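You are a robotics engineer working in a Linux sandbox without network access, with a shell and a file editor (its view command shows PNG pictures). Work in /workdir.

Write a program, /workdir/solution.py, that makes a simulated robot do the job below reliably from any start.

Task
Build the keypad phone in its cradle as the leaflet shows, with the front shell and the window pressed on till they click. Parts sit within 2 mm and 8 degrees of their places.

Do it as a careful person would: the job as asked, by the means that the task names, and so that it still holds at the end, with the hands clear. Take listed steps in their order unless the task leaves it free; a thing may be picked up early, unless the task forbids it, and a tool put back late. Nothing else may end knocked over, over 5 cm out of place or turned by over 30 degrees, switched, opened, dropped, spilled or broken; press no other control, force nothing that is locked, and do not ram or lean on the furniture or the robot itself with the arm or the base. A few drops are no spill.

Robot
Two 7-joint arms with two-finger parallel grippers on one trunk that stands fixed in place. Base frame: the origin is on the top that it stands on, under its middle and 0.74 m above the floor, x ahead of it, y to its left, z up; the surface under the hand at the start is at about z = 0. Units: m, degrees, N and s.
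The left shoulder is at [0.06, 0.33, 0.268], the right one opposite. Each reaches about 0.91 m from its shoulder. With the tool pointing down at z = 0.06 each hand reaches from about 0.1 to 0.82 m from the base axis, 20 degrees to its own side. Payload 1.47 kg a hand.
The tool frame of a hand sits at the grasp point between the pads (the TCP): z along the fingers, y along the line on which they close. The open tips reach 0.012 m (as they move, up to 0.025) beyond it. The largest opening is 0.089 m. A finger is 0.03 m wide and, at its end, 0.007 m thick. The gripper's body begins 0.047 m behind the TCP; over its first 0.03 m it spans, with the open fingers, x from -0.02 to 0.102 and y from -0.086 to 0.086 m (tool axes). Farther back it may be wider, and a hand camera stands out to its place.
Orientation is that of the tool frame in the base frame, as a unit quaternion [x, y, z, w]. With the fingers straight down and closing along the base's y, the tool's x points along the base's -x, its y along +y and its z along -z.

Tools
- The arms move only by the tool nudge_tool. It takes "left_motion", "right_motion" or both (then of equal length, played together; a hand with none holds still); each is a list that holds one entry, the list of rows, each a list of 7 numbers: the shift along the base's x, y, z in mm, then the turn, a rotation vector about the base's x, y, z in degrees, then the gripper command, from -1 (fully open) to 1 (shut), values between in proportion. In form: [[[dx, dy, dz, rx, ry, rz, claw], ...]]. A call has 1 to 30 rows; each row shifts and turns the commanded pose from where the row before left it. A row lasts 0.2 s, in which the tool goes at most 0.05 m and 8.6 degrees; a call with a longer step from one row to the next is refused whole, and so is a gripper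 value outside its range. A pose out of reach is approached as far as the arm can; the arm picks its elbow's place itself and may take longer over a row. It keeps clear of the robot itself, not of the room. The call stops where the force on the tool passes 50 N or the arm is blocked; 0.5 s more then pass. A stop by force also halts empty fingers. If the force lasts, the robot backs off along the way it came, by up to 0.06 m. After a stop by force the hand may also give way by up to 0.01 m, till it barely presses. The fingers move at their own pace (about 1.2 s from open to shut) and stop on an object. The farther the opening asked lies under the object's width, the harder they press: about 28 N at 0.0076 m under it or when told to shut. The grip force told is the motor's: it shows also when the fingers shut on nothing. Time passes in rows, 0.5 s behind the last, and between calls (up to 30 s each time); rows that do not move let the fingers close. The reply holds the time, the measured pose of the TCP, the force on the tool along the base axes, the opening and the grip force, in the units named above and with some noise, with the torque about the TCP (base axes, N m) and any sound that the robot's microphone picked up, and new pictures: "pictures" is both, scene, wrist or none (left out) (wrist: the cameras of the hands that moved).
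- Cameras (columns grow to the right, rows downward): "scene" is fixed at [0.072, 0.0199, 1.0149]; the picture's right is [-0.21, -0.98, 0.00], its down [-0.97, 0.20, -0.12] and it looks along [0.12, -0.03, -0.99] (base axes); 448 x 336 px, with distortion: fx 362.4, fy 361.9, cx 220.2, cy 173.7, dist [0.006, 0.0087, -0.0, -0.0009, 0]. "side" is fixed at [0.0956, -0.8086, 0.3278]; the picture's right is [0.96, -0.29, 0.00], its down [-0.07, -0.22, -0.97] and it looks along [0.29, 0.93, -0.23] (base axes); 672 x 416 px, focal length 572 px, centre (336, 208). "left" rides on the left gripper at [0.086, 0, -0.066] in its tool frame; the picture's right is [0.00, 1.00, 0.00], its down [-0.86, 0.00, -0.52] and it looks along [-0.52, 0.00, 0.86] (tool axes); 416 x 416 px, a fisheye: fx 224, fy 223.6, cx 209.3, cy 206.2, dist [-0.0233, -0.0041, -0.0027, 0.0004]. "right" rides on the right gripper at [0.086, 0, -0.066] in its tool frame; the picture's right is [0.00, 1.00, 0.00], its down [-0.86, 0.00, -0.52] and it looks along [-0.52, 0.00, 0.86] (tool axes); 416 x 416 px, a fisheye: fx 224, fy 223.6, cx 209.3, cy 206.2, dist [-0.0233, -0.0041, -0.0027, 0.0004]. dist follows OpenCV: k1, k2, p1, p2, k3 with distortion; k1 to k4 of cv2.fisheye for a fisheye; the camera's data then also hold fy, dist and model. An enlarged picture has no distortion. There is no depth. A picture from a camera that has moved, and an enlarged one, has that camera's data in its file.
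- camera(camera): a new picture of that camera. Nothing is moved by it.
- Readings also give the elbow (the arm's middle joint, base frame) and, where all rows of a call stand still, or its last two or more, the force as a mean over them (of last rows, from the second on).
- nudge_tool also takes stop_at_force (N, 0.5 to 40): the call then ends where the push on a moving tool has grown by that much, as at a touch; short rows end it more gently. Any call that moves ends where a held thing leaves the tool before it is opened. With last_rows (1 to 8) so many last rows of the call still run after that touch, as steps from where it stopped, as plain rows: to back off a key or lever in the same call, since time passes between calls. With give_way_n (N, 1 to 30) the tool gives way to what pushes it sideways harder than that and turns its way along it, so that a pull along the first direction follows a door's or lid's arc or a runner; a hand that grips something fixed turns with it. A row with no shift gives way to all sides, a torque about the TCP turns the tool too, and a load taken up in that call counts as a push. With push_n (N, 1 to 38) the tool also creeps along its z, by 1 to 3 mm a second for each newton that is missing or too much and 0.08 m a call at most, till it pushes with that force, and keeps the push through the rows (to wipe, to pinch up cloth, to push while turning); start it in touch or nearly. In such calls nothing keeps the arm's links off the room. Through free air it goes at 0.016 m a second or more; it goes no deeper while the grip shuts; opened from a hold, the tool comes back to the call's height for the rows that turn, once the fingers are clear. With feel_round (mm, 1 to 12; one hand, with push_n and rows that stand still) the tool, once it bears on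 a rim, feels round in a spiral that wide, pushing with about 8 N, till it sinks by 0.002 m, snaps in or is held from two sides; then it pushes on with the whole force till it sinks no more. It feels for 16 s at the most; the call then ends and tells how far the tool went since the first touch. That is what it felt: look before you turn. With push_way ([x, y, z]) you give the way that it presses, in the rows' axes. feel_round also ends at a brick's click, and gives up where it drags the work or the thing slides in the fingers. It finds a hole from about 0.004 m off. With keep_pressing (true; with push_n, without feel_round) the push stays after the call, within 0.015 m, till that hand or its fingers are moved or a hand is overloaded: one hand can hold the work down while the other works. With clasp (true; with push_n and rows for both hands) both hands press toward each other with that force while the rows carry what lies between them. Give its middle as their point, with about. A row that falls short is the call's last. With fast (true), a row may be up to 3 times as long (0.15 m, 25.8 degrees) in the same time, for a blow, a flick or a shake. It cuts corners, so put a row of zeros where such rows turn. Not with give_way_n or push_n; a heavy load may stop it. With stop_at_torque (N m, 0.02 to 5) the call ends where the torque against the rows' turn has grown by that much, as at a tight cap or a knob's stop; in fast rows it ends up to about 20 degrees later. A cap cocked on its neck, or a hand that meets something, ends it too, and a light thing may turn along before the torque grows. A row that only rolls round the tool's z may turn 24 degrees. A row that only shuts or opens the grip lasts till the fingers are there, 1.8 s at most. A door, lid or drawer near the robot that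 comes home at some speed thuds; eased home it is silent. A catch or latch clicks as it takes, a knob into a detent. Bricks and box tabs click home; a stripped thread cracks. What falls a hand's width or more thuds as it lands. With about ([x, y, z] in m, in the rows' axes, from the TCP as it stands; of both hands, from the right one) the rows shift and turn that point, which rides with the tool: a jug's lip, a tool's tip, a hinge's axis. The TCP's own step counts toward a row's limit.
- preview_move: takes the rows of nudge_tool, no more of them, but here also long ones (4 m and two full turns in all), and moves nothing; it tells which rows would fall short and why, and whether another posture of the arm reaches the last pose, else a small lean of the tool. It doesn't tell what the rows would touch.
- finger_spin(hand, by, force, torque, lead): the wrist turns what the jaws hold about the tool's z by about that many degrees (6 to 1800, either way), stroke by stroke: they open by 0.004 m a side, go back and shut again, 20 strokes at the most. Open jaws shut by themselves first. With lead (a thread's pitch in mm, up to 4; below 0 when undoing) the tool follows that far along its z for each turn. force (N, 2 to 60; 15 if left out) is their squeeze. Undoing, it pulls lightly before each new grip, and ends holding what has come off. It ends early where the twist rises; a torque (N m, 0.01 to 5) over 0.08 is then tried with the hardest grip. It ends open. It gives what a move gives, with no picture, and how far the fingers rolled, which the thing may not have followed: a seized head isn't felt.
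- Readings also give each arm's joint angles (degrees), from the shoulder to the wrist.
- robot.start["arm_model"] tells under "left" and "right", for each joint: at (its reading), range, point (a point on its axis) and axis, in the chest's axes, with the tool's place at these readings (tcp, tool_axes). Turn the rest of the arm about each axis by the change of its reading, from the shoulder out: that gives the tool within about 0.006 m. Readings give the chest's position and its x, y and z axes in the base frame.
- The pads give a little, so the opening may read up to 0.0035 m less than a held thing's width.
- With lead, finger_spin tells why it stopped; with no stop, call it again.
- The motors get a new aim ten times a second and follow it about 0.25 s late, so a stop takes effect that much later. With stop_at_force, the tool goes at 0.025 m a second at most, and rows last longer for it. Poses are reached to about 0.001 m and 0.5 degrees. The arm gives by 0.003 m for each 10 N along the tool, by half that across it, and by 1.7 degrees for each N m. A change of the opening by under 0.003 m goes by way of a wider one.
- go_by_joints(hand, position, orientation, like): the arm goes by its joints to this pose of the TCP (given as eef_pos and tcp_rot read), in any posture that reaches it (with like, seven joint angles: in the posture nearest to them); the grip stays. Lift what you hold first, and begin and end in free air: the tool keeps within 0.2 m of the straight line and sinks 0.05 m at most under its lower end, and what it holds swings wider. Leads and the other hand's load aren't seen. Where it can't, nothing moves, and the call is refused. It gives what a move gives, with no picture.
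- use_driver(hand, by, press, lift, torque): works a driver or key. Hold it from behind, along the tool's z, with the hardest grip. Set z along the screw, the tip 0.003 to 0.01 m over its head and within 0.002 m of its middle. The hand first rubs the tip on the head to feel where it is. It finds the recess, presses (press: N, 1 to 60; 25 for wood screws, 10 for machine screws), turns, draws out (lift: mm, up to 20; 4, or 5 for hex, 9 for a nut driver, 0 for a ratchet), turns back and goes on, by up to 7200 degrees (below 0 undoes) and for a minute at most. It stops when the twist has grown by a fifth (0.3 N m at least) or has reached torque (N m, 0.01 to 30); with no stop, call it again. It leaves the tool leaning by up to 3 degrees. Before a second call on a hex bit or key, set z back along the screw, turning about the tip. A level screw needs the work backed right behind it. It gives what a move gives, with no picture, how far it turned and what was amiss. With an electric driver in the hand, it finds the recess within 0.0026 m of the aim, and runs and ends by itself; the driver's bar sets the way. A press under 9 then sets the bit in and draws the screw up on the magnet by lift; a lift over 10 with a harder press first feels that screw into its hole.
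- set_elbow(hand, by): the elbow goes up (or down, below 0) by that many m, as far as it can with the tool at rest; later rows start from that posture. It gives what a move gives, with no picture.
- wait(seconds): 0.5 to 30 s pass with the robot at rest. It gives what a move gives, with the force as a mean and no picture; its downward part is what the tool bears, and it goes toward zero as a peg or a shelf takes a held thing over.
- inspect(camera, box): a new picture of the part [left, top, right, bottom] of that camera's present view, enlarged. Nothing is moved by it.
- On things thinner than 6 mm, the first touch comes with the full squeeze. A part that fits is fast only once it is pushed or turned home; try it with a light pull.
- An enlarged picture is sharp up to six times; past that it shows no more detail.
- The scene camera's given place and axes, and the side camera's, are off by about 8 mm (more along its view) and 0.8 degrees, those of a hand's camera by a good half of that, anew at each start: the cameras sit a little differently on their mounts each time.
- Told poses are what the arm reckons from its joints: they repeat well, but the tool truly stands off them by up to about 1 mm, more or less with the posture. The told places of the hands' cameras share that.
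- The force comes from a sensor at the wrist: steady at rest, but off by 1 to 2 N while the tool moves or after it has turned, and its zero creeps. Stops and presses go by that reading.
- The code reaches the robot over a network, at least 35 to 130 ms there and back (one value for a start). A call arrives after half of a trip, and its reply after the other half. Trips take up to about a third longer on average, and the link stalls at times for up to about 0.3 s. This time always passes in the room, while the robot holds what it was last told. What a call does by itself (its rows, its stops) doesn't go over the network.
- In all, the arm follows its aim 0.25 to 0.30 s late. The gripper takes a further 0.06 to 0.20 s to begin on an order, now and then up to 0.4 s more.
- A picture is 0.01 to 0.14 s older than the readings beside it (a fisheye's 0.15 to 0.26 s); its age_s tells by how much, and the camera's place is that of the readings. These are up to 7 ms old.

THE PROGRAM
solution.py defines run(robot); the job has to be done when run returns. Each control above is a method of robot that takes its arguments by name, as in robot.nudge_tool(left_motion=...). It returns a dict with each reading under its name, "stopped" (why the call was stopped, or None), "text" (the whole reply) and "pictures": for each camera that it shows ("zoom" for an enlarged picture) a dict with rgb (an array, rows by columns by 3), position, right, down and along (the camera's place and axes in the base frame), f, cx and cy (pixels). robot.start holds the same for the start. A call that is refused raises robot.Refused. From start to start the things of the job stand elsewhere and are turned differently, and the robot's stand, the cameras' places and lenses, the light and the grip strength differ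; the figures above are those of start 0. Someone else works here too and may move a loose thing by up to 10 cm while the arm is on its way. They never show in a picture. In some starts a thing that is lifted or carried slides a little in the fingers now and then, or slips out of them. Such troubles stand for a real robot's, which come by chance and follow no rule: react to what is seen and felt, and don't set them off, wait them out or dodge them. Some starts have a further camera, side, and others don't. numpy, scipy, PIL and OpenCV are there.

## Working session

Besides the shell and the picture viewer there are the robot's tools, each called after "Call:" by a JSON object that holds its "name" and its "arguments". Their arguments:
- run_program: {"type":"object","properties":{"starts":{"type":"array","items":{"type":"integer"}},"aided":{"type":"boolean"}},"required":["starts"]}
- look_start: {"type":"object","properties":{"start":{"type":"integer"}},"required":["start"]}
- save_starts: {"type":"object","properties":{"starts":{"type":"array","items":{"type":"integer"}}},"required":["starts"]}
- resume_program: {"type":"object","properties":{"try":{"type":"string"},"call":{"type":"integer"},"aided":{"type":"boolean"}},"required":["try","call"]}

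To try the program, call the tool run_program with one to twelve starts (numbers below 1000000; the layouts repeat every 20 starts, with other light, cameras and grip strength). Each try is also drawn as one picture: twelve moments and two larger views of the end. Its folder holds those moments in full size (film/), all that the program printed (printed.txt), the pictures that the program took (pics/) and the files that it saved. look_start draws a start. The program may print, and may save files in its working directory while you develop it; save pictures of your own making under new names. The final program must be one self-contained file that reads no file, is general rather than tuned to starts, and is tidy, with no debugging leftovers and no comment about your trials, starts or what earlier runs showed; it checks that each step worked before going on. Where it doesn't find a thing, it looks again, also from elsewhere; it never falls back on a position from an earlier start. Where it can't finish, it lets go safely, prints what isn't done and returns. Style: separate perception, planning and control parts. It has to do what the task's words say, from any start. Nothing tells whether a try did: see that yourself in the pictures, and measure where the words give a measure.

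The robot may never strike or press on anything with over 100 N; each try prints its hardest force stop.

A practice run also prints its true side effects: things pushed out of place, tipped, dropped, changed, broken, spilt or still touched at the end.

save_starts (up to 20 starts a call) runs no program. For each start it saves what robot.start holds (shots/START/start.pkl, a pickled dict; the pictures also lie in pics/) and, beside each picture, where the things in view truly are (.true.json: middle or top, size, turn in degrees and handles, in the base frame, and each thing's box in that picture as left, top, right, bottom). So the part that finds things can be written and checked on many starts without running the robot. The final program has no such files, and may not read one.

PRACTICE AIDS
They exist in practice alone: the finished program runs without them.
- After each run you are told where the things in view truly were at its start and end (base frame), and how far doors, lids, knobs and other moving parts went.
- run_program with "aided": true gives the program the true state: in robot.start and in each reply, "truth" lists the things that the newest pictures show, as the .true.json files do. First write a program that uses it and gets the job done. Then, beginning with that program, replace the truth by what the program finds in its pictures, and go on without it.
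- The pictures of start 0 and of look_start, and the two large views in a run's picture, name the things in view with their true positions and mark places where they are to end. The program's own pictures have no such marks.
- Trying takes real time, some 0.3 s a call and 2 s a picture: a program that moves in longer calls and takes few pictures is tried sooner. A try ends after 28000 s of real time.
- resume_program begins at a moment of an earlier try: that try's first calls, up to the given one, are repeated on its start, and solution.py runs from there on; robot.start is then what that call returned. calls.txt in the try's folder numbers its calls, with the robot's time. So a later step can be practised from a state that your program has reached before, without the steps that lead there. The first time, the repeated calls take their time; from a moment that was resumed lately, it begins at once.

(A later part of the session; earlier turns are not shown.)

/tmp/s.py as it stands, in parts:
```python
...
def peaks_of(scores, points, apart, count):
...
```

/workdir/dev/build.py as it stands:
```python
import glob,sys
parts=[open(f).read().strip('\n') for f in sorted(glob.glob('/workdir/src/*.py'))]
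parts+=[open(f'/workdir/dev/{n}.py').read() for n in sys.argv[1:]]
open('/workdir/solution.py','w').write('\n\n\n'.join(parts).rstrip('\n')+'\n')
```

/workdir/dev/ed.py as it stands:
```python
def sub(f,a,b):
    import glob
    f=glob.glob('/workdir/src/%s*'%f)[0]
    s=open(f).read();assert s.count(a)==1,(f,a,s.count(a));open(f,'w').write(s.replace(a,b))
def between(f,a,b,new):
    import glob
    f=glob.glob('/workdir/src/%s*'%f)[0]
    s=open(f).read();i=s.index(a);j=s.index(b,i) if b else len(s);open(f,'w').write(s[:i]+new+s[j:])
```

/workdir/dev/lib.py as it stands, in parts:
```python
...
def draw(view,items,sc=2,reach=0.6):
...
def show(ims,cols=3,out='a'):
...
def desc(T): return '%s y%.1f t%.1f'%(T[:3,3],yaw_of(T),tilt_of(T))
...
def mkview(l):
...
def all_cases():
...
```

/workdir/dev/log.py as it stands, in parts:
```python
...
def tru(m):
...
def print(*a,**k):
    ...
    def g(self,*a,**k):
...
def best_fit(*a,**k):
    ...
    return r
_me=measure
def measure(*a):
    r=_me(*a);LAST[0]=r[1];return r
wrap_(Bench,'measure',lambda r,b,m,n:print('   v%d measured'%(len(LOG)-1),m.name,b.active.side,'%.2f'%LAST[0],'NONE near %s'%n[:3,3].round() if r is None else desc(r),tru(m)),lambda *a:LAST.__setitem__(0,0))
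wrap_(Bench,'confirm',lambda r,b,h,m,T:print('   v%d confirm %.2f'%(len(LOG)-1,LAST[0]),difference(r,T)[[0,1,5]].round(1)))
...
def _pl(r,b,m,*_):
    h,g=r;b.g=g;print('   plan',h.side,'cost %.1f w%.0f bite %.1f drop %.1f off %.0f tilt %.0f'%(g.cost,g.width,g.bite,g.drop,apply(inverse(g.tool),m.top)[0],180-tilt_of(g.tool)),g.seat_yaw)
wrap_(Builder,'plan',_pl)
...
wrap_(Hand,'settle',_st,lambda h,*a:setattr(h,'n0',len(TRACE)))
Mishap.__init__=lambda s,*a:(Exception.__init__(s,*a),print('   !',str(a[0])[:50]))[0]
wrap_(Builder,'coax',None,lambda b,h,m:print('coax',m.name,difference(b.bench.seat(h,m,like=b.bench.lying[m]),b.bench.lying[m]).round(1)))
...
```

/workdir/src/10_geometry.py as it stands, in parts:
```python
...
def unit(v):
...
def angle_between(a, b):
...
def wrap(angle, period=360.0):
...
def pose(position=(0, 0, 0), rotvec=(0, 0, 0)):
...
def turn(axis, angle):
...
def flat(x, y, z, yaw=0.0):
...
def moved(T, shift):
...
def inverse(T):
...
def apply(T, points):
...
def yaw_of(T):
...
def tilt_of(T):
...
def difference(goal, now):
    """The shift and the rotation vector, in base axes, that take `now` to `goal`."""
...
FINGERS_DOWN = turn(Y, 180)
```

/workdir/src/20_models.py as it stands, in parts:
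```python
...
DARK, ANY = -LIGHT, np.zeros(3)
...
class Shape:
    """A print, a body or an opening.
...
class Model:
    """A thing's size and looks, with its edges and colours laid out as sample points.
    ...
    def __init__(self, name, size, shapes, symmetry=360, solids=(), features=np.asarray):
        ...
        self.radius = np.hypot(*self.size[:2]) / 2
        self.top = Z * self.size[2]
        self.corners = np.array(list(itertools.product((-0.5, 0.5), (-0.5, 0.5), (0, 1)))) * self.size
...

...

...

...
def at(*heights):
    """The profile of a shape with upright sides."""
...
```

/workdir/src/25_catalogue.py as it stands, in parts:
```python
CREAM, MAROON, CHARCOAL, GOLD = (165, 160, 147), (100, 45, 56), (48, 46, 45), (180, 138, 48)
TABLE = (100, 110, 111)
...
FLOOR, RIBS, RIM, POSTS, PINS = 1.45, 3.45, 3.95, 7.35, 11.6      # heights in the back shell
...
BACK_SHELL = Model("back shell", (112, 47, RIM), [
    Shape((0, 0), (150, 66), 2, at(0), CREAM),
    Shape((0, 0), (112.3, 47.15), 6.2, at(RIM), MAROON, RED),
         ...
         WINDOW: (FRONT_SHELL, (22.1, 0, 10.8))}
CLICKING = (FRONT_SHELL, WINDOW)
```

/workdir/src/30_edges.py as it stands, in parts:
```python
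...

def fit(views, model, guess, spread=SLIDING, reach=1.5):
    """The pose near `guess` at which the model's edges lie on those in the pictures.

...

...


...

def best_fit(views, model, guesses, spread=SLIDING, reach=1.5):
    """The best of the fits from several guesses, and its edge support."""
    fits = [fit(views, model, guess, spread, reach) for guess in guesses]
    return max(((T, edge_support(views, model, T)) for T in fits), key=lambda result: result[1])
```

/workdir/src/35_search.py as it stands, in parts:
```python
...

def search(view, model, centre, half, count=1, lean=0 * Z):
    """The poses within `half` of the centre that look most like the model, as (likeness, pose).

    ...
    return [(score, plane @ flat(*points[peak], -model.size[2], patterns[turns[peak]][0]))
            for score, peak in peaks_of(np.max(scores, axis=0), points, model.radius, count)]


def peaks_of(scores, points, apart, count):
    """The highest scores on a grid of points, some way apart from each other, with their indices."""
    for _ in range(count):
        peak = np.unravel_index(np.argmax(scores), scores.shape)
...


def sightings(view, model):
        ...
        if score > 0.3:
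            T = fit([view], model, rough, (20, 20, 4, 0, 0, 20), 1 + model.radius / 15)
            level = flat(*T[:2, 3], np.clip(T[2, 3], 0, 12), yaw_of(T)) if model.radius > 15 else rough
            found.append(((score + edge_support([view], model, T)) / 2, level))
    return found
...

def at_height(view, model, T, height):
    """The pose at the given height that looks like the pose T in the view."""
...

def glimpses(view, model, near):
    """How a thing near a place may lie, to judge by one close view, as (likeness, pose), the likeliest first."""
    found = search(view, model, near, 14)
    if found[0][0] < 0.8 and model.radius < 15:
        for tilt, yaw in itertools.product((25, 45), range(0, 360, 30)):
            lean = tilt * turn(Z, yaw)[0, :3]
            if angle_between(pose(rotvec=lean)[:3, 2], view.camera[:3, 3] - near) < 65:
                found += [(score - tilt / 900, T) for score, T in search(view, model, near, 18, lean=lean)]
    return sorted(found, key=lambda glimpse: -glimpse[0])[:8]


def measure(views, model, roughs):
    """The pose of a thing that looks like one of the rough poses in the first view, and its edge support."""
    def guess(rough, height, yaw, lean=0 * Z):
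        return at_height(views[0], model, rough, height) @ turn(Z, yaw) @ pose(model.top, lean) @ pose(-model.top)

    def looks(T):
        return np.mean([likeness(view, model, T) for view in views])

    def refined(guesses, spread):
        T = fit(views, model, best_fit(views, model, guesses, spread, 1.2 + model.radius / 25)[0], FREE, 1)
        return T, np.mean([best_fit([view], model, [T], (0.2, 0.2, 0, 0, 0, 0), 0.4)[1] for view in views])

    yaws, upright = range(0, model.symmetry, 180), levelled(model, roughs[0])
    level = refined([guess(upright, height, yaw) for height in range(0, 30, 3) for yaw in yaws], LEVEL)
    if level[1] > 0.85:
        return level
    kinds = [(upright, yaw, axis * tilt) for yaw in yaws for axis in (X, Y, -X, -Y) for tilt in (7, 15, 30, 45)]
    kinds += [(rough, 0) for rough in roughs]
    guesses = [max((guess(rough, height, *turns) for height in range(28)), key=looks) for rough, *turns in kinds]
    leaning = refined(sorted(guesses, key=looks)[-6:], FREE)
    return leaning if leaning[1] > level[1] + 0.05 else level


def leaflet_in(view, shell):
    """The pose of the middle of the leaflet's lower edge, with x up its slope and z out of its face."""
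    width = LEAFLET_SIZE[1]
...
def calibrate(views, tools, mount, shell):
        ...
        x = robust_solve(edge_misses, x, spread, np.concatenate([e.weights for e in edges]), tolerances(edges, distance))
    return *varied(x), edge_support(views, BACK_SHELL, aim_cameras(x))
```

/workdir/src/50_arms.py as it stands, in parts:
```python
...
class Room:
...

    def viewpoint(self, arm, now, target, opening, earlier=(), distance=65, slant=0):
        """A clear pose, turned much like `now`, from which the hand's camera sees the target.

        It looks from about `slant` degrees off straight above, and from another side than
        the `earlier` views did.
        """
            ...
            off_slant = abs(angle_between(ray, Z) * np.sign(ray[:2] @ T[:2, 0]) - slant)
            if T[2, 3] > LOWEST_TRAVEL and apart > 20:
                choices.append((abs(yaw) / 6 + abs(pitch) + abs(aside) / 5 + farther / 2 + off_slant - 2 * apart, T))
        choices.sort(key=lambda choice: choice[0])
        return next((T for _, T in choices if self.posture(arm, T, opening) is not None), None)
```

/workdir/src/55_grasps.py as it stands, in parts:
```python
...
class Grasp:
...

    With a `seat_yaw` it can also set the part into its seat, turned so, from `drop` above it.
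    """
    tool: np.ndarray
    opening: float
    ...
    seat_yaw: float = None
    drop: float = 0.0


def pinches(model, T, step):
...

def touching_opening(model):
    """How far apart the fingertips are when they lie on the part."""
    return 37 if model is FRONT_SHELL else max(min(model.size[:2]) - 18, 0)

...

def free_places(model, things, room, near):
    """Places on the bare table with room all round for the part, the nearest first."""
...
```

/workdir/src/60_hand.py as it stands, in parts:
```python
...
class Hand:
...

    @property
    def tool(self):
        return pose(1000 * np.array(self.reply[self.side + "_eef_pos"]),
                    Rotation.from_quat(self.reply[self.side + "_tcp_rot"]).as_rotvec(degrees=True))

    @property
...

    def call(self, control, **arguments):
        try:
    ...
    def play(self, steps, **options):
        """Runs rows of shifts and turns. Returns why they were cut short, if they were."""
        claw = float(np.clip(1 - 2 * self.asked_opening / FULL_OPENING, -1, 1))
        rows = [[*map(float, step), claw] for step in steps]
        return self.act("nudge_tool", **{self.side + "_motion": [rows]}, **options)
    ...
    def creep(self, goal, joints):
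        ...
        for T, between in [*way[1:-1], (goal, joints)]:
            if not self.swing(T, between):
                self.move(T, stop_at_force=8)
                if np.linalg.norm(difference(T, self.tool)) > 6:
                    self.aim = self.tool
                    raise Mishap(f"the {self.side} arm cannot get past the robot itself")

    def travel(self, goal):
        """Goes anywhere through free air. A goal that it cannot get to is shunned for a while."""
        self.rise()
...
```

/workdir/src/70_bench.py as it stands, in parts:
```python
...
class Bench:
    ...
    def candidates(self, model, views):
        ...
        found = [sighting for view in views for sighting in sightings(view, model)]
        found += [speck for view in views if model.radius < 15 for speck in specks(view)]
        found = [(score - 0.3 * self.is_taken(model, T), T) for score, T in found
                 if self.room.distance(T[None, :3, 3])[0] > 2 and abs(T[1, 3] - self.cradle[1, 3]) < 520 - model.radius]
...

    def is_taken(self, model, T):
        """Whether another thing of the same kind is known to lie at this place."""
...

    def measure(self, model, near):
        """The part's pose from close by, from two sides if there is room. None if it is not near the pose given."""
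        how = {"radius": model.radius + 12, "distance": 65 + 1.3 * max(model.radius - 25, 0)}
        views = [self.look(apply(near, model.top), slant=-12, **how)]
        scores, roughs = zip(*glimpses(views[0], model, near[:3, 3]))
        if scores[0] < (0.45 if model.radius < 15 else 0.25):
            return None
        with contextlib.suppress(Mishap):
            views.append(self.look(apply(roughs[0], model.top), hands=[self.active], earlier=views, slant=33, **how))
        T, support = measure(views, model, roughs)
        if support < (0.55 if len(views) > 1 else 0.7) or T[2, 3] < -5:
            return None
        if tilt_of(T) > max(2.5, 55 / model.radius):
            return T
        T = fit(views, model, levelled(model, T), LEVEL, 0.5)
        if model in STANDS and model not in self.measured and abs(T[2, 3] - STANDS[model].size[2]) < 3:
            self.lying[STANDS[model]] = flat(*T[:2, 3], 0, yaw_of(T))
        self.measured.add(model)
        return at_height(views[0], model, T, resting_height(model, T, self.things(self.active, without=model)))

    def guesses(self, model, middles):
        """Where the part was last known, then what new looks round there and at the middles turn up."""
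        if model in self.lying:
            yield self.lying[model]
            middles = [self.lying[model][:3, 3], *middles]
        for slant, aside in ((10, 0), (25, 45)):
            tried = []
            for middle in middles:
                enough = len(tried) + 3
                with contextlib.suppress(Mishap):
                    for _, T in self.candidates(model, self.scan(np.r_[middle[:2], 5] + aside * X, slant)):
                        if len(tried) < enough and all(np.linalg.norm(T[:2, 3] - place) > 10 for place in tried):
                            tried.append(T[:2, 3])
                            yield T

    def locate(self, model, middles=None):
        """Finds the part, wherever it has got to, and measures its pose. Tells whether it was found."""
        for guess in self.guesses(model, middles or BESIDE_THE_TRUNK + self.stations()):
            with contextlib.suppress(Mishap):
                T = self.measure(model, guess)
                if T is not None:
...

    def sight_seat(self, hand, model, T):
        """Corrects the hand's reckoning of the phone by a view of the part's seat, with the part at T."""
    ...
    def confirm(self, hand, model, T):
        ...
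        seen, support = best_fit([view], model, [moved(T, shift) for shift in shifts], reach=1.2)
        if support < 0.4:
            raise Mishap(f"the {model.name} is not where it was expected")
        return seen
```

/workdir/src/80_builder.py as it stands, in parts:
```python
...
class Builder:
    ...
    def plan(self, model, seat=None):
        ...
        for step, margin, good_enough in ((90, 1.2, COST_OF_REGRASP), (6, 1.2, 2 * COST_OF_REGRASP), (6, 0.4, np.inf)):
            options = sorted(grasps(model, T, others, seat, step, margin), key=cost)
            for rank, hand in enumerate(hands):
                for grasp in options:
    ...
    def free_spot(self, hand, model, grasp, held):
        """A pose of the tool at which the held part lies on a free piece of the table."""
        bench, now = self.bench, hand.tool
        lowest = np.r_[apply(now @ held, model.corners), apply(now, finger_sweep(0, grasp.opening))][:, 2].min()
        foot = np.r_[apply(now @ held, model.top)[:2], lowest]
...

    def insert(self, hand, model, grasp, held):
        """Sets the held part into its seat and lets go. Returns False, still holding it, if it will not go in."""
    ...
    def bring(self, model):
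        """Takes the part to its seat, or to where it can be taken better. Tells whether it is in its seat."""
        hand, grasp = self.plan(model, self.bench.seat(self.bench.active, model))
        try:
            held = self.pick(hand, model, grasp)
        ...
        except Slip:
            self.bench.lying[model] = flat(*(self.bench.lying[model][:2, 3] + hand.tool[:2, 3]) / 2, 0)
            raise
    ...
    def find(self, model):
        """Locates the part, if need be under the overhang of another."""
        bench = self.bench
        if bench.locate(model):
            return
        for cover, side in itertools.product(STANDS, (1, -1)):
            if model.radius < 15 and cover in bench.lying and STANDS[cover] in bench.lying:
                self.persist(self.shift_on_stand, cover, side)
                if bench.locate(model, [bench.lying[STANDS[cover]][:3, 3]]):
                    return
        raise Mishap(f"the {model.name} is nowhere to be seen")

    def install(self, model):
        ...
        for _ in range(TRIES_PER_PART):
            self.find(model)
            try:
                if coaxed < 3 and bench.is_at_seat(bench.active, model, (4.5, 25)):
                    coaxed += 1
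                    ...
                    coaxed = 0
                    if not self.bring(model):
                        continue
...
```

```bash
cd /workdir && cp -r src /tmp/src_019 && cat > /tmp/e.py <<'EOF'
exec(open('/workdir/dev/ed.py').read())
# ---- catalogue: toppled boxes
sub('25','''CLICKING = (FRONT_SHELL, WINDOW)''','''CLICKING = (FRONT_SHELL, WINDOW)


@functools.cache
def toppled(model):
    """The plain boxes that a small part looks like upside down or on a side, with the part's pose in each.

    A box is set right by rolling it about its y; on a side, it has the part's top toward its x.
    """
    boxes, lengthwise = {}, 90 * (model.size[0] > model.size[1])
    for roll, yaw in ((180, 0), (90, 0), (90, 90)):
        if model.is_small and yaw < model.symmetry:
            T = turn(Y, roll) @ turn(Z, lengthwise + yaw)
            size = np.abs(apply(T, model.size))
            shapes = [Shape((0, 0), size[:2] + 4, 0, at(0), TABLE),
                      Shape((0, 0), size[:2], 0.9, at(size[2], 0), CHARCOAL, ANY)]
            box = Model(model.name, size, shapes, symmetry=180 if roll == 180 else 360, features=edge_ways)
            boxes[box] = moved(T, box.top / 2 - apply(T, model.top / 2))
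    return boxes''')
sub('20','''        self.top = Z''','''        self.is_small = self.radius < 15
        self.top = Z''')
import re,glob
for f in glob.glob('/workdir/src/[3-8]*.py'):
    s=open(f).read();open(f,'w').write(s.replace('model.radius < 15','model.is_small').replace('if model.radius > 15 else rough','if not model.is_small else rough'))
# ---- search
sub('35','def search(view, model, centre, half, count=1, lean=0 * Z):','def search(view, model, centre, half, count=1, lean=0 * Z):')
sub('35','peaks_of(np.max(scores, axis=0), points, model.radius, count)]','peaks_of(np.max(scores, axis=0), points, 3 if half < 30 else model.radius, count)]')
sub('35','''    """The highest scores on a grid of points, some way apart from each other, with their indices."""
''','''    """The highest peaks of scores on a grid of points, some way apart from each other, with their indices."""
    scores = np.where(scores < cv2.dilate(scores, np.ones((5, 5))), -1, scores)
''')
sub('35','''            level = flat(*T[:2, 3], np.clip(T[2, 3], 0, 12), yaw_of(T)) if not model.is_small else rough''','''            level = rough if model.is_small else flat(*T[:2, 3], np.clip(T[2, 3], 0, 12), yaw_of(T))''')
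sub('35','''def at_height(''','''def shows_print(view, model, T):
    """Whether the picture shows the print on the part's top, however dimly, where the pose T puts it."""
    inner = model.shapes[0].distance(model.spots) < -0.7
    seen, print_ = view.colours(view.project(apply(T, model.spots[inner]))[None])[0], model.tints[inner]
    print_ = print_ - print_.mean(axis=0)
    return np.sum(seen * print_) > 0.17 * np.sum(print_ ** 2)


def is_bare(view, model, box, T):
    """Whether the top of a box at the pose T is all in the hue of the part's body."""
    inner = box.shapes[-1].distance(box.spots) < -0.9
    seen = view.colours(view.project(apply(T, box.spots[inner]))[None])[0]
    return angle_between(seen.mean(axis=0), np.array(model.shapes[0].colour)) < 11 and seen.std(axis=0).max() < 12


def at_height(''')
between('35','def glimpses(','def leaflet_in(','''def glimpses(view, model, near):
    """How a thing near a place may lie, to judge by one close view, as (likeness, pose), the likeliest first."""
    found = search(view, model, near, 14 + model.radius / 5, 3)
    if found[0][0] < 0.8 and model.is_small and model in SEATS:
        for tilt, yaw in itertools.product((25, 45), range(0, 360, 30)):
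            lean = tilt * turn(Z, yaw)[0, :3]
            if angle_between(pose(rotvec=lean)[:3, 2], view.camera[:3, 3] - near) < 65:
                found += [(score - tilt / 900, T) for score, T in search(view, model, near, 18, lean=lean)]
    found.sort(key=lambda glimpse: -glimpse[0])
    return [glimpse for glimpse in found[:8] if glimpse[0] > found[0][0] - 0.2]


def measure(views, model, roughs):
    """The pose of a thing that looks like one of the rough poses in the first view, and its edge support."""
    def guess(rough, height, yaw, lean=0 * Z):
        return at_height(views[0], model, rough, height) @ turn(Z, yaw) @ pose(model.top, lean) @ pose(-model.top)

    def looks(T):
        return np.mean([likeness(view, model, T) for view in views])

    def refined(guesses, spread):
        T = fit(views, model, best_fit(views, model, guesses, spread, 1.2 + model.radius / 25)[0], FREE, 1)
        return T, np.mean([best_fit([view], model, [T], (0.2, 0.2, 0, 0, 0, 0), 0.4)[1] for view in views])

    yaws, uprights = range(0, model.symmetry, 180), [levelled(model, rough) for rough in roughs[:3]]
    level = refined([guess(*how) for how in itertools.product(uprights, range(0, 33, 3), yaws)], LEVEL)
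    if level[1] > 0.85:
        return level
    leans = [axis * tilt for axis in (X, Y, -X, -Y) for tilt in (7, 15, 30, 45)]
    kinds = [*itertools.product(uprights, yaws, leans), *((rough, 0) for rough in roughs)]
    guesses = [max((guess(rough, height, *turns) for height in range(32)), key=looks) for rough, *turns in kinds]
    leaning = refined(sorted(guesses, key=looks)[-10:], FREE)
    return leaning if leaning[1] > level[1] + 0.05 else level


''')
# ---- arms
sub('50','''    def viewpoint(self, arm, now, target, opening, earlier=(), distance=65, slant=0):''','''    def is_in_sight(self, eye, target):
        """Whether nothing of the robot's stand is between the two points."""
        ray, width = np.linspace(target, eye, 12)[1:], np.linspace(12, 2, 11)
        return all(np.all(prism_distance(ray, *fixture) > width) for fixture in self.fixtures)

    def viewpoint(self, arm, now, target, opening, earlier=(), distance=65, slant=0, along=0 * X):''')
sub('50','''        It looks from about `slant` degrees off straight above, and from another side than
        the `earlier` views did.''','''        It looks from about `slant` degrees off straight above, from another side than the
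        `earlier` views did, and if it can `along` a line.''')
between('50','            if T[2, 3] > LOWEST_TRAVEL and apart > 20:',None,'''            if T[2, 3] > LOWEST_TRAVEL and apart > 20:
                effort = abs(yaw) / 6 + abs(pitch) + abs(aside) / 5 + farther / 2
                choices.append((effort + off_slant - 2 * apart - 200 * abs(ray @ along), T))
        poses = [T for _, T in sorted(choices, key=lambda choice: choice[0])]
        unhindered = (T for T in poses if self.is_in_sight(apply(T, CAMERA_ON_TOOL), target))
        return next((T for T in itertools.chain(unhindered, poses) if self.posture(arm, T, opening) is not None), None)
''')
# ---- grasps
sub('55','''    With a `seat_yaw` it can also set the part into its seat, turned so, from `drop` above it.
''','''    With a `seat_yaw` it can also set the part into its seat, turned so, from `drop` above it.
    With a `roll` the hand leans over by that much to lay the part down on another face.
''')
sub('55','''    drop: float = 0.0
''','''    drop: float = 0.0
    roll: float = 0.0
''')
sub('55','''def touching_opening(''','''def rolling_grasps(box, T, others):
    """Grasps with a toppled part at the very corner of the fingers, which can then tip it over."""
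    thickness, width, height = box.size
    bite, opening = max(min(BITE, height - 0.3), height / 2), width + ROOM_TO_PICK
    roll = np.clip(np.degrees(np.arctan2(thickness, height)) + 12, 60, 75)
    for yaw in range(0, 360, box.symmetry):
        tool = flat(0, 0, height - bite, yaw + 180) @ FINGERS_DOWN
        tool = tool @ pose(((FINGER_WIDTH - thickness - 1) / 2, 0, -tip_reach(width)))
        if tilt_of(T) < 0.1 and Relief(T[:3, 3], others, 1.2).headroom(apply(T @ tool, finger_sweep(width, opening))) > 0:
            yield Grasp(tool, opening, width, bite, 0, roll=roll)


def touching_opening(''')
sub('55','max(min(model.size[:2]) - 18, 0)','max(min(model.size[:2]) - 18, 0.6)')
sub('55','''def free_places(''','''def has_room_for_hand(tool, opening, things, room):
    """Whether the gripper's body and the wrist, low over the table, keep clear of all that lies about."""
    spheres = hand_spheres(opening)[[2, 5, 8, 9, 10, 11]]
    centres = apply(tool, spheres[:, :3])
    gaps = [prism_distance(apply(inverse(T), centres), solid.centre, solid.size, 0, -20, solid.profile[0][1])
            for model, T in things.items() for solid in model.solids]
    return np.all(np.min([room.distance(centres), *gaps], axis=0) > spheres[:, 3])


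def free_places(''')
# ---- hand
between('60','            if not self.swing(T, between):\n                self.move','    def travel','''            if not self.swing(T, between):
                row = [*map(float, difference(T, self.aim)), self.claw]
                if "short" in self.call("preview_move", **{self.side + "_motion": [[row]]})["text"]:
                    raise Mishap(f"the {self.side} arm cannot get past the robot itself")
                if self.move(T, stop_at_force=8):
                    raise Mishap(f"something is in the {self.side} arm's way")

''')
sub('60','''        claw = float(np.clip(1 - 2 * self.asked_opening / FULL_OPENING, -1, 1))
        rows = [[*map(float, step), claw] for step in steps]''','''        rows = [[*map(float, step), self.claw] for step in steps]''')
sub('60','''    def call(self''','''    @property
    def claw(self):
        return float(np.clip(1 - 2 * self.asked_opening / FULL_OPENING, -1, 1))

    def call(self''')
# ---- bench
between('70','        found = [(score - 0.3 * self.is_taken','    def is_taken','''        found = [(score + self.credit(model, T), T) for score, T in found
                 if self.room.distance(T[None, :3, 3])[0] > 0 and abs(T[1, 3] - self.cradle[1, 3]) < 520 - model.radius]
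        return sorted((sighting for sighting in found if sighting[0] > 0.38), key=lambda sighting: -sighting[0])

    def credit(self, model, T):
        """What a sighting's place adds to its score."""
        if model in self.measured and model in self.lying and np.linalg.norm(T[:2, 3] - self.lying[model][:2, 3]) < 110:
            return 0.08 - 0.1 * self.is_taken(model, T)
        return -0.3 * self.is_taken(model, T)

''')
between('70','    def measure(self','    def sight_seat','''    def measure(self, model, near):
        """Looks closely, from two sides if there is room, for the part near a pose.

        Returns the part, or the box that it looks like if it has toppled, with its pose; else None.
        """
        how = {"radius": model.radius + 12, "distance": 65 + 1.3 * max(model.radius - 25, 0)}
        views = [self.look(apply(near, model.top), slant=-12, **how)]
        seen = {body: glimpses(views[0], body, near[:3, 3]) for body in (model, *toppled(model))}
        seen = {body: found for body, found in seen.items() if found[0][0] > (0.45 if model.is_small else 0.25)}
        if not seen:
            return None
        likeliest = max(seen, key=lambda body: seen[body][0][0])
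        with contextlib.suppress(Mishap):
            middle = apply(seen[likeliest][0][1], likeliest.top)
            views.append(self.look(middle, hands=[self.active], earlier=views, slant=33, **how))
        found = identify(views, model, seen)
        if found is None:
            return None
        body, T = found
        if tilt_of(T) < max(2.5, 55 / body.radius):
            T = fit(views, body, levelled(body, T), LEVEL, 0.5)
            if model in STANDS and model not in self.measured and abs(T[2, 3] - STANDS[model].size[2]) < 3:
                self.lying[STANDS[model]] = flat(*T[:2, 3], 0, yaw_of(T))
            T = at_height(views[0], body, T, resting_height(body, T, self.things(self.active, without=model)))
        self.measured.add(model)
        if body is not model and body.symmetry == 360:
            view = self.look(apply(T, body.top / 2), slant=45, along=T[:3, 0], **how)
            T = T @ turn(Z, 180 * (apply(inverse(T), view.camera[:3, 3])[0] < 0))
            T = T @ turn(Z, 180 * (not shows_print(view, model, T @ toppled(model)[body])))
        return body, T

    def guesses(self, model, middles):
        """Where the part was last known, what new looks round there and at the middles turn up, and the phone."""
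        if model in self.lying:
            yield self.lying[model]
            middles = [self.lying[model][:3, 3], *middles]
        for slant, aside in ((10, 0), (25, 45)):
            tried = []
            for middle in middles:
                enough = len(tried) + 3
                with contextlib.suppress(Mishap):
                    for _, T in self.candidates(model, self.scan(np.r_[middle[:2], 5] + aside * X, slant)):
                        if len(tried) < enough and all(np.linalg.norm(T[:2, 3] - place) > 10 for place in tried):
                            tried.append(T[:2, 3])
                            yield T
            if model in self.measured:
                for x, y in itertools.product(range(-72, 73, 24), (0, -25, 25)):
                    yield self.cradle @ pose((x, y, RIM))

    def locate(self, model, middles=None):
        """Finds and measures the part, wherever it has got to. Returns what it lies there as, or None."""
        for box in toppled(model):
            if box in self.lying:
                self.lying[model] = self.lying.pop(box)
        for guess in self.guesses(model, middles or BESIDE_THE_TRUNK + self.stations()):
            with contextlib.suppress(Mishap):
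                if found := self.measure(model, guess):
                    self.lying.pop(model, None)
                    body, self.lying[body] = found
                    return body
        self.lying.pop(model, None)
        return None

''')
sub('35','def leaflet_in(','''def identify(views, model, seen):
    """Which of the bodies glimpsed, the part or a box that it may look like, the views bear out, and its pose."""
    needed, found = 0.6 if len(views) > 1 else 0.7, []
    for body, glimpsed in seen.items():
        T, support = measure(views, body, [rough for _, rough in glimpsed])
        if T[2, 3] > -5 and body is model:
            if support > needed and (not model.is_small or tilt_of(T) < 60 and shows_print(views[0], model, T)):
                return body, T
        elif T[2, 3] > -5 and support > needed + 0.1 and tilt_of(T) < 45 and is_bare(views[0], model, body, T):
            found.append((support, body, T))
    return max(found, key=lambda result: result[0])[1:] if found else None


def leaflet_in(''')
sub('70','''        if support < 0.4:
            raise''','''        if support < 0.4 or best_fit([view], model, [seen @ turn(Z, 180)], reach=1.2)[1] > support + 0.15:
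            raise''')
# ---- builder
sub('80','''            options = sorted(grasps(model, T, others, seat, step, margin), key=cost)
''','''            options = [] if model in SEATS else [*rolling_grasps(model, T, others)]
            options = sorted([*options, *grasps(model, T, others, seat, step, margin)], key=cost)
''')
between('80','        bench, now = self.bench, hand.tool\n','    def insert','''        bench, now = self.bench, hand.tool @ turn(Y, grasp.roll)
        lowest = np.r_[apply(now @ held, model.corners), apply(now, finger_sweep(0, grasp.opening))][:, 2].min()
        foot, others = np.r_[apply(now @ held, model.top)[:2], lowest], bench.things(hand, without=model)
        places = free_places(model, others, bench.room, hand.phone[:3, 3])
        for place, yaw in itertools.product(places, (0, 45, -45, 90, -90, 135, -135, 180)):
            goal = flat(*place, yaw) @ moved(now, -foot)
            if not grasp.roll or has_room_for_hand(goal, grasp.opening, others, bench.room):
                if hand.can_reach(hovering(goal) if grasp.roll else goal, grasp.opening):
                    return goal
        return bench.lying[model] @ inverse(held)

''')
sub('80','''self.plan(model, self.bench.seat(self.bench.active, model))
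''','''self.plan(model, self.bench.seat(self.bench.active, model) if model in SEATS else None)
''')
sub('80','flat(*(self.bench.lying[model][:2, 3] + hand.tool[:2, 3]) / 2, 0)','flat(*apply(hand.tool, 24 * Z)[:2], 8)')
sub('80','''        """Locates the part, if need be under the overhang of another."""
        bench = self.bench
        if bench.locate(model):
            return
''','''        """Locates the part, if need be under the overhang of another. Returns what it lies there as."""
        bench = self.bench
        if body := bench.locate(model):
            return body
''')
sub('80','''                if bench.locate(model, [bench.lying[STANDS[cover]][:3, 3]]):
                    return
''','''                if body := bench.locate(model, [bench.lying[STANDS[cover]][:3, 3]]):
                    return body
''')
sub('80','''            self.find(model)
            try:
                if coaxed < 3 and''','''            body = self.find(model)
            try:
                if body is model and coaxed < 3 and''')
sub('80','if not self.bring(model):','if not self.bring(body):')
s=open('/workdir/dev/log.py').read()
s=s.replace("if r is None else desc(r),tru(m))","if r is None else desc(r[1])+('' if r[0] is m else ' BOX%s'%r[0].size),tru(m))").replace("180-tilt_of(g.tool)),g.seat_yaw)","180-tilt_of(g.tool)),g.seat_yaw,g.roll or '')").replace("r=_me(*a);LAST[0]=r[1];return r","r=_me(*a);SUP.append(r[1]);return r").replace("'%.2f'%LAST[0],'NONE near","'%.2f'%(SUP+[0])[0],'/'.join('%.2f'%x for x in SUP[1:]),'NONE near").replace("lambda *a:LAST.__setitem__(0,0))","lambda *a:SUP.clear())").replace("_me=measure","_me=measure;SUP=[]").replace("str(a[0])[:50]","str(a[0]).replace('go_by_joints was refused: it found no way there; nothing moved','R')[:50]")
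open('/workdir/dev/log.py','w').write(s)
EOF
python3 /tmp/e.py; cat > dev/evalcases.py <<'EOF'
# evalcases.py [filter words] [k/n]
exec(open('/workdir/dev/lib.py').read())
cv2.setNumThreads(1)
args=[a for a in sys.argv[1:] if '/' not in a and a!='-v'];k,n=next((map(int,a.split('/')) for a in sys.argv[1:] if '/' in a),(0,1))
_me=measure;SUP=[]
def measure(*a):
    r=_me(*a);SUP.append(r[1]);return r
def judge(c):
    m=c['m'];V=[mkview(l) for l in c['views']][:2];near=V[0].target-m.top;SUP.clear()
    seen={b:glimpses(V[0],b,near) for b in (m,*toppled(m))};sc=[f[0][0] for f in seen.values()]
    seen={b:f for b,f in seen.items() if f[0][0]>(0.45 if m.is_small else 0.25)}
    r=identify(V,m,seen);o=c['true'];ok=not c['there'];d=''
    if r:
        b,T=r;P=T if b is m else T@toppled(m)[b];e=apply(P,m.top/2)-1000*np.array(o['centre'])
        ok=np.linalg.norm(e[:2])<2.5 and abs(e[2])<3 and abs(tilt_of(P)-o['tilt'])<max(5,70/m.radius) and (o['tilt']>60 or abs(wrap(yaw_of(P)-o['yaw'],m.symmetry))<4+o['tilt']/4)
        d=desc(T)+('' if b is m else ' BOX%s'%b.size)
    return ok,'%s %s n%d sc %s sup %s %s | %s y%d t%d %s'%(c['key'],m.name[:9],len(V),np.array(sc),np.array(SUP),d,np.round(1000*np.array(o['centre'])),o['yaw'],o['tilt'],'' if c['there'] else 'ABSENT')
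if __name__=='__main__':
    N=B=0;t0=time.time()
    for i,c in enumerate(all_cases()):
        tag='%s:%d %s t%d %s'%(*c['key'],c['model'],c['true']['tilt'],('tilted' if c['true']['tilt']>2 else 'level')+(' toppled' if c['true']['tilt']>60 else '') if c['there'] else 'absent')
        if i%n!=k or not all(re.search(a,tag) for a in args): continue
        ok,line=judge(c);N+=1;B+=not ok
        if not ok or '-v' in sys.argv: print('  ' if ok else 'XX',line,flush=True)
    print(N,'cases',B,'bad',round(time.time()-t0),'s')
EOF
export OMP_NUM_THREADS=1 OPENBLAS_NUM_THREADS=1; (python3 dev/evalcases.py 0/2 > /tmp/a.txt 2>&1 &) ; python3 dev/evalcases.py 1/2 > /tmp/b.txt 2>&1; sleep 15; cat /tmp/a.txt /tmp/b.txt
```

```text
XX ('018_37', 70) loudspeak n2 sc [0.9  0.46 0.55 0.61] sup [0.57 0.5  0.72 0.55]  | [426. 463.   7.] y-180 t46 
XX ('018_37', 73) loudspeak n1 sc [0.38 0.36 0.58 0.55] sup [0.83 0.74] [332.57 281.86   7.16] y179.8 t2.0 BOX[ 5. 22. 14.] | [426. 463.   7.] y-180 t46 ABSENT
XX ('019_27', 74) antenna b n2 sc [0.82 0.49 0.31 0.48] sup [0.51 0.55 0.57]  | [108.  20.   3.] y41 t0 
XX ('019_27', 165) antenna b n2 sc [0.79 0.47 0.29 0.47] sup [0.5  0.5  0.35]  | [108.  20.   3.] y41 t0 
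XX ('019_39', 64) loudspeak n1 sc [0.24 0.27 0.42 0.37] sup []  | [186. 208.   7.] y-26 t90 
XX ('019_39', 77) loudspeak n2 sc [0.51 0.41 0.5  0.44] sup [0.33 0.7 ] [326.03  86.47   0.51] y-0.0 t2.9 BOX[ 5. 22. 14.] | [186. 208.   7.] y-26 t90 ABSENT
XX ('019_39', 162) loudspeak n1 sc [0.33 0.42 0.41 0.41] sup []  | [186. 208.   7.] y-26 t90 
157 cases 7 bad 262 s
XX ('018_37', 99) loudspeak n2 sc [0.56 0.46 0.56 0.57] sup [0.23 0.56 0.75 0.7 ] [ 263.52 -163.6    34.12] y0.3 t11.7 BOX[ 5. 22. 14.] | [426. 463.   7.] y-180 t46 ABSENT
XX ('018_38', 80) antenna b n1 sc [0.45 0.52 0.53 0.47] sup [0.04 0.83 0.9  0.69] [564.55 312.78   2.63] y171.1 t6.9 BOX[ 5. 22.  7.] | [304. 280.   8.] y-4 t0 ABSENT
XX ('018_38', 131) antenna b n2 sc [0.54 0.39 0.46 0.39] sup [0.28 0.9 ] [277.21 289.88   7.33] y-100.3 t11.9 BOX[ 5. 22.  7.] | [304. 280.   8.] y-4 t0 ABSENT
XX ('019_27', 86) antenna b n2 sc [0.85 0.48 0.34 0.49] sup [0.52 0.57 0.51]  | [108.  20.   3.] y41 t0 
XX ('019_27', 88) antenna b n1 sc [0.31 0.51 0.51 0.39] sup [0.86 0.84] [ 210.98 -134.91   30.22] y-0.0 t1.5 BOX[ 7. 22.  5.] | [108.  20.   3.] y41 t0 ABSENT
XX ('019_36', 140) earpiece n2 sc [0.86 0.61 0.57 0.44] sup [0.7] [ 410.39 -248.49   -3.22] y2.6 t4.6 | [ 409. -250.    2.] y-177 t0 
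XX ('019_39', 75) loudspeak n1 sc [0.23 0.23 0.34 0.4 ] sup []  | [186. 208.   7.] y-26 t90 
XX ('019_39', 91) loudspeak n2 sc [0.55 0.46 0.49 0.47] sup [0.3  0.65 0.73 0.7 ] [291.25 100.46   8.97] y89.9 t0.9 BOX[ 5. 22. 14.] | [186. 208.   7.] y-26 t90 ABSENT
XX ('019_39', 223) loudspeak n1 sc [0.32 0.36 0.39 0.4 ] sup []  | [186. 208.   7.] y-26 t90 
XX ('019_39', 254) loudspeak n1 sc [0.29 0.26 0.34 0.37] sup []  | [186. 208.   7.] y-26 t90 
XX ('019_39', 287) loudspeak n1 sc [0.29 0.27 0.33 0.37] sup []  | [186. 208.   7.] y-26 t90 
XX ('019_57', 63) loudspeak n2 sc [0.9  0.41 0.59 0.6 ] sup [0.58 0.41 0.78] [429.88 464.12   1.68] y-179.3 t20.8 BOX[ 5. 14. 22.] | [426. 463.   7.] y-180 t46 
XX ('019_57', 112) display n2 sc [0.58] sup [0.53]  | [157. 123.  14.] y-65 t0 
XX ('019_57', 148) display w n2 sc [0.52] sup [0.76] [219.59 145.7   12.36] y114.4 t0.8 | [217. 145.  13.] y-65 t0 
157 cases 14 bad 281 s
```

```bash
cd /workdir && grep -n "v112 \|v148 \|v149 \|v63 \|v124 " runs/019_start57/trace.txt | cut -c1-170; cat > /tmp/s.py <<'EOF'
sys_argv=[]
exec(open('/workdir/dev/lib.py').read())
C={c['key']:c for c in all_cases()};ims=[]
for k in [('019_57',63),('019_57',112),('019_36',140)]:
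    c=C[k];m=c['m'];V=[mkview(l) for l in c['views']]
    T,s=measure(V,m,[g[1] for g in glimpses(V[0],m,V[0].target-m.top)]);print(desc(T),s)
    ims+=[draw(v,[(m,T)],1) for v in V]
show(ims[::2]+ims[1::2])
EOF
python3 /tmp/s.py
```

```text
162:##    v63 measured loudspeaker left 0.58 [424.  463.5   6.1] y0.9 t46.7 TRUE 426,463,7 y-180 t46
470:##    v112 measured display right 0.53 NONE near [156. 123.  11.] TRUE 157,123,14 y-65 t0
474:##    v124 measured display right 0.73 [156.3 122.5  12. ] y-65.5 t0.0 TRUE 157,123,14 y-65 t0
608:##    v148 measured display window right 0.76 [219.6 145.8  12. ] y114.4 t0.0 TRUE 217,145,13 y-65 t0
618:##    v149 confirm 0.98 [-2.5 -1.3 -0.1]
[423.98 463.49   6.1 ] y0.9 t46.7 0.5794392523364486
[155.91 122.61  11.52] y-65.8 t3.6 0.5268987341772151
[ 410.39 -248.49   -3.22] y2.6 t4.6 0.6964285714285714
```

View /workdir/v/a.png

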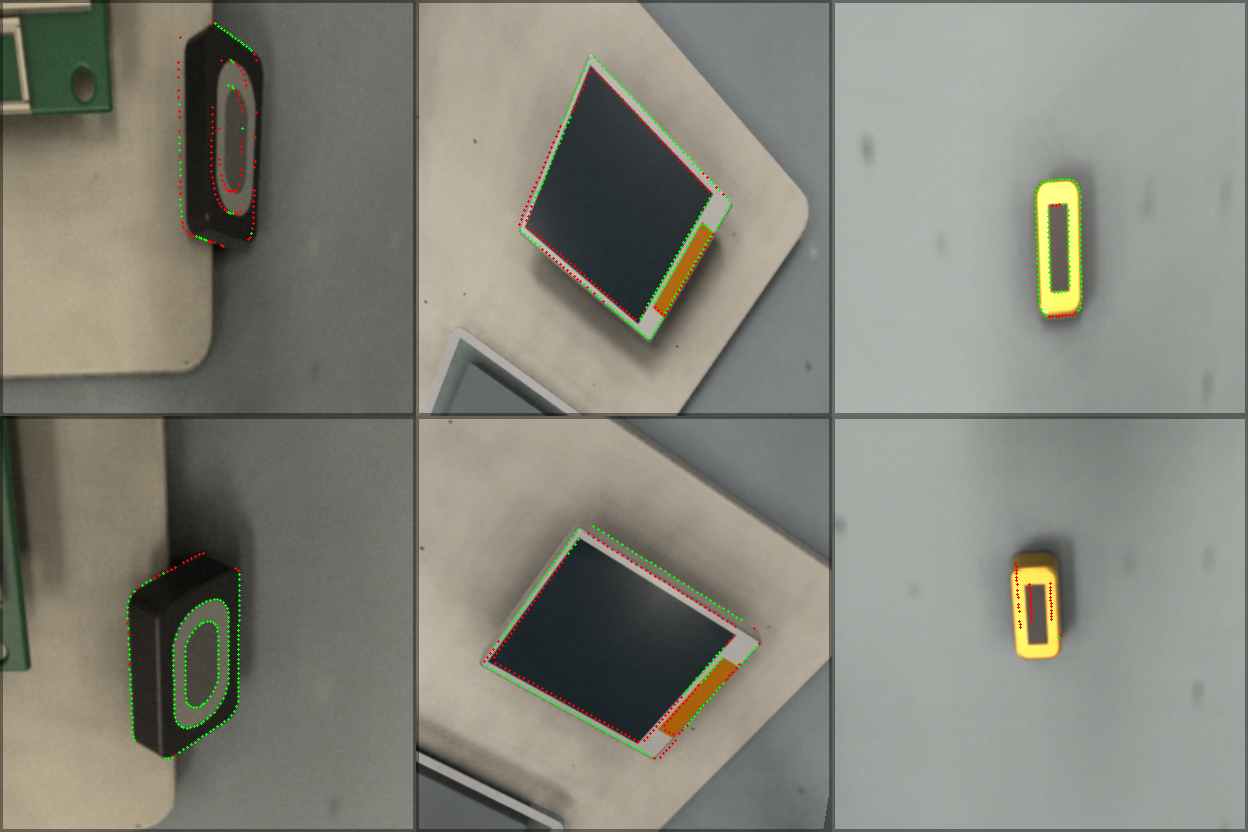

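```bash
cd /workdir && cat > /tmp/e.py <<'EOF'
exec(open('/workdir/dev/ed.py').read())
between('30','def fit(views',None,'''def best_fit(views, model, guesses, spread=SLIDING, reach=1.5):
    """The pose near one of the guesses at which the model's edges lie on those in the pictures, and its support.

    `spread` tells how far it may shift along and turn about its own axes. The arm's reckoning
    differs a little from one posture to the next, so two lines of sight need not quite meet.
    """
    rays = [view.camera[:3, 3] - guesses[0][:3, 3] for view in views]
    skews = np.outer(np.linspace(-1, 1, len(views)), unit(np.cross(rays[0], rays[-1])))

    def fitted(guess):
        def varied(x):
            T = guess @ pose(model.top + x[:3], x[3:6]) @ pose(-model.top)
            return [moved(T, x[6] * skew) for skew in skews]

        def misses(x):
            return np.concatenate([e.misses(T) for e, T in zip(edges, varied(x))])

        x = np.zeros(7)
        for distance in narrowing(reach):
            edges = [Edges(view, model, T, distance) for view, T in zip(views, varied(x))]
            x = robust_solve(misses, x, (*spread, 0.3 * (len(views) > 1)),
                             np.concatenate([e.weights for e in edges]), tolerances(edges, distance))
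        return np.mean(varied(x), axis=0), edge_support(views, model, varied(x))

    return max(map(fitted, guesses), key=lambda result: result[1])


def fit(views, model, guess, spread=SLIDING, reach=1.5):
    return best_fit(views, model, [guess], spread, reach)[0]


def edge_support(views, model, poses):
    """The share of the model's edges that the pictures show where its pose for each puts them."""
    edges = [Edges(view, model, T, 0.6) for view, T in zip(views, poses)]
    hits = sum(np.sum(np.abs(e.misses(T)) < max(0.8, 0.2 / e.scale)) for e, T in zip(edges, poses))
    return hits / max(sum(e.in_view.sum() for e in edges), 0.3 * len(model.rims))
''')
sub('35','''            T = fit([view], model, rough, (20, 20, 4, 0, 0, 20), 1 + model.radius / 15)''','''            T, support = best_fit([view], model, [rough], (20, 20, 4, 0, 0, 20), 1 + model.radius / 15)''')
sub('35','(score + edge_support([view], model, T)) / 2','(score + support) / 2')
sub('35','edge_support(views, BACK_SHELL, aim_cameras(x))','edge_support(views, BACK_SHELL, [aim_cameras(x)] * len(views))')
between('35','        T = fit(views, model, best_fit(views','\n    yaws, uprights','''        T, _ = best_fit(views, model, guesses, spread, 1.2 + model.radius / 25)
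        return best_fit(views, model, [T], FREE, 1.2)
''')
sub('25','''            shapes = [Shape((0, 0), size[:2] + 4, 0, at(0), TABLE),
                      Shape((0, 0), size[:2], 0.9, at(size[2], 0), CHARCOAL, ANY)]
            box = Model(model.name, size, shapes, symmetry=180 if roll == 180 else 360, features=edge_ways)''','''            shapes = [Shape((0, 0), size[:2] + 6, 0, at(0), TABLE),
                      Shape((0, 0), size[:2], 0.9, at(size[2], 0), model.shapes[0].colour, ANY)]
            box = Model(model.name, size, shapes, symmetry=180 if roll == 180 else 360)''')
EOF
python3 /tmp/e.py; python3 dev/evalcases.py "57:63|57:112|36:140|57:148|37:70|39:75|39:162|33:116|tilted" -v
cat > dev/t4.py <<'EOF'
def run(robot):
    b=Builder(robot);bench=b.bench
    for step in (bench.clear_hands, bench.find_cradle, bench.find_leaflet): b.persist(step)
    for hand in bench.by_ease(bench.cradle[:3, 3]): b.persist(bench.calibrate, hand)
    b.persist(bench.survey)
    def true(m):
        o=TRUTH[TN.get(m.name,m.name)];return 1000*np.array(o['centre']),o
    def topple(m,times,end=False):
        boxes=list(toppled(m));b.find(m)
        up=boxes[0];T=bench.lying.pop(m)@turn(Z,90*(m.size[0]>m.size[1]))
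        box=up
        for k in range(times):
            bench.lying[box]=T
            hand,g=b.plan(box)
            if not g.roll: bench.lying[m]=bench.lying.pop(box);print('cannot roll',m.name);return
            held=b.pick(hand,box,g);goal=b.free_spot(hand,box,g,held)
            b.lay_down(hand,box,g,held,goal);T=bench.lying.pop(box)
            yaw=np.degrees(np.arctan2(*(goal@held)[1::-1,1]))-90
            bench.look(T[:3,3],25,slant=-12);c,o=true(m)
            print('rolled',m.name,g.roll,(c-T[:3,3]).round(),tru(m),'pred yaw %.0f'%yaw)
            bench.lying[m]=flat(*c[:2],0);bench.measure(m,bench.lying[m])
            if k+1<times:
                box=boxes[1] if 60<o['tilt']<120 else up;T=flat(*c[:2],0,yaw);bench.lying.pop(m)
    def attempt(f,*a):
        try: f(*a)
        except Mishap as e: print('FAILED',e);b.let_go()
    def on_table(m):
        b.find(m);hand,g=b.plan(m);held=b.pick(hand,m,g);print('picked',m.name,tru(m));b.lay_down(hand,m,g,held,b.free_spot(hand,m,g,held))
    for m in SEATS:
        if m.is_small:
            attempt(topple,m,4)
            for box in toppled(m): bench.lying.pop(box,None)
    for m in (WINDOW,MAIN_BOARD,DISPLAY):
        for _ in range(3): attempt(on_table,m)
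EOF
python3 dev/build.py t4 log; python3 dev/chk.py
```

```text
   ('018_28', 77) battery n2 sc [0.72] sup [0.96] [249.51 227.59   3.83] y-83.0 t6.0 | [249. 227.   6.] y-83 t6 
   ('018_37', 58) loudspeak n2 sc [0.92 0.64 0.68 0.63] sup [0.94] [423.94 463.29   5.83] y0.7 t46.6 | [426. 463.   7.] y-180 t46 
   ('018_37', 70) loudspeak n2 sc [0.9  0.64 0.68 0.62] sup [0.94] [423.77 462.94   5.79] y-179.6 t46.7 | [426. 463.   7.] y-180 t46 
   ('018_37', 113) loudspeak n2 sc [0.87 0.68 0.77 0.71] sup [0.93] [423.82 462.6    5.75] y0.6 t46.1 | [426. 463.   7.] y-180 t46 
   ('018_37', 130) loudspeak n2 sc [0.87 0.66 0.7  0.64] sup [0.94] [423.74 462.38   5.57] y0.1 t46.3 | [426. 463.   7.] y-180 t46 
   ('018_37', 132) loudspeak n2 sc [0.86 0.62 0.69 0.62] sup [0.94] [423.63 462.18   5.55] y0.5 t46.2 | [426. 463.   7.] y-180 t46 
   ('018_37', 162) loudspeak n2 sc [0.9  0.63 0.69 0.63] sup [0.93] [423.61 463.07   5.59] y0.5 t46.6 | [426. 463.   7.] y-180 t46 
   ('018_37', 209) loudspeak n2 sc [0.89 0.63 0.68 0.63] sup [0.94] [423.68 462.82   5.5 ] y0.6 t46.6 | [426. 463.   7.] y-180 t46 
   ('018_37', 214) loudspeak n2 sc [0.9  0.63 0.7  0.65] sup [0.97] [423.84 462.98   5.71] y0.3 t46.5 | [426. 463.   7.] y-180 t46 
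   ('018_37', 226) loudspeak n2 sc [0.9  0.63 0.69 0.63] sup [0.95] [423.71 463.01   5.32] y0.6 t46.5 | [426. 463.   7.] y-180 t46 
   ('018_37', 263) loudspeak n2 sc [0.81 0.45 0.57 0.55] sup [0.92] [428.44 463.02   4.03] y-0.8 t25.4 | [429. 463.   5.] y179 t25 
   ('018_37', 282) battery n2 sc [0.8] sup [0.93] [362.66 621.08   3.46] y47.4 t5.0 | [363. 621.   6.] y48 t6 
   ('019_25', 62) loudspeak n2 sc [0.9  0.45 0.56 0.69] sup [0.89] [296.86 182.86   5.46] y25.7 t25.4 | [298. 182.   7.] y-154 t25 
   ('019_33', 116) battery n2 sc [0.77] sup [0.88] [280.69  33.57  16.11] y-100.1 t1.5 | [281.  34.  18.] y-100 t1 
   ('019_34', 91) battery n2 sc [0.8] sup [0.93] [321.35 287.21   4.01] y-118.9 t6.4 | [321. 287.   6.] y-119 t6 
   ('019_36', 140) earpiece n2 sc [0.86 0.52 0.41 0.44] sup [0.89] [ 409.95 -249.37    0.42] y2.5 t3.1 | [ 409. -250.    2.] y-177 t0 
XX ('019_39', 64) loudspeak n1 sc [0.24 0.59 0.5  0.56] sup [0.48 0.36 0.51]  | [186. 208.   7.] y-26 t90 
XX ('019_39', 75) loudspeak n1 sc [0.23 0.74 0.65 0.64] sup [0.39 0.81 0.71] [183.62 207.68   5.7 ] y64.8 t5.5 BOX[ 5. 22. 14.] | [186. 208.   7.] y-26 t90 
XX ('019_39', 162) loudspeak n1 sc [0.33 0.8  0.63 0.67] sup [0.63 0.69 0.69]  | [186. 208.   7.] y-26 t90 
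XX ('019_39', 223) loudspeak n1 sc [0.32 0.77 0.65 0.7 ] sup [0.74 0.89 0.67]  | [186. 208.   7.] y-26 t90 
XX ('019_39', 254) loudspeak n1 sc [0.29 0.74 0.72 0.71] sup [0.68 0.88 0.98] [186.09 206.99   5.13] y63.2 t8.3 BOX[ 5. 14. 22.] | [186. 208.   7.] y-26 t90 
XX ('019_39', 287) loudspeak n1 sc [0.29 0.75 0.72 0.71] sup [0.71 0.88 0.93]  | [186. 208.   7.] y-26 t90 
   ('019_57', 63) loudspeak n2 sc [0.9  0.62 0.69 0.63] sup [0.94] [424.42 463.27   5.83] y0.6 t46.5 | [426. 463.   7.] y-180 t46 
   ('019_57', 82) battery n2 sc [0.81] sup [0.91] [362.88 621.38   3.85] y47.5 t5.0 | [363. 621.   6.] y48 t6 
   ('019_57', 112) display n2 sc [0.58] sup [0.69] [156.2  122.63  12.02] y-65.7 t1.0 | [157. 123.  14.] y-65 t0 
XX ('019_57', 148) display w n2 sc [0.52] sup [0.74] [219.74 145.79  12.52] y114.3 t0.6 | [217. 145.  13.] y-65 t0 
26 cases 7 bad 50 s
unused globals ['GOLD', 'GREEN', 'PINS']
1986 lines; long: 20
```

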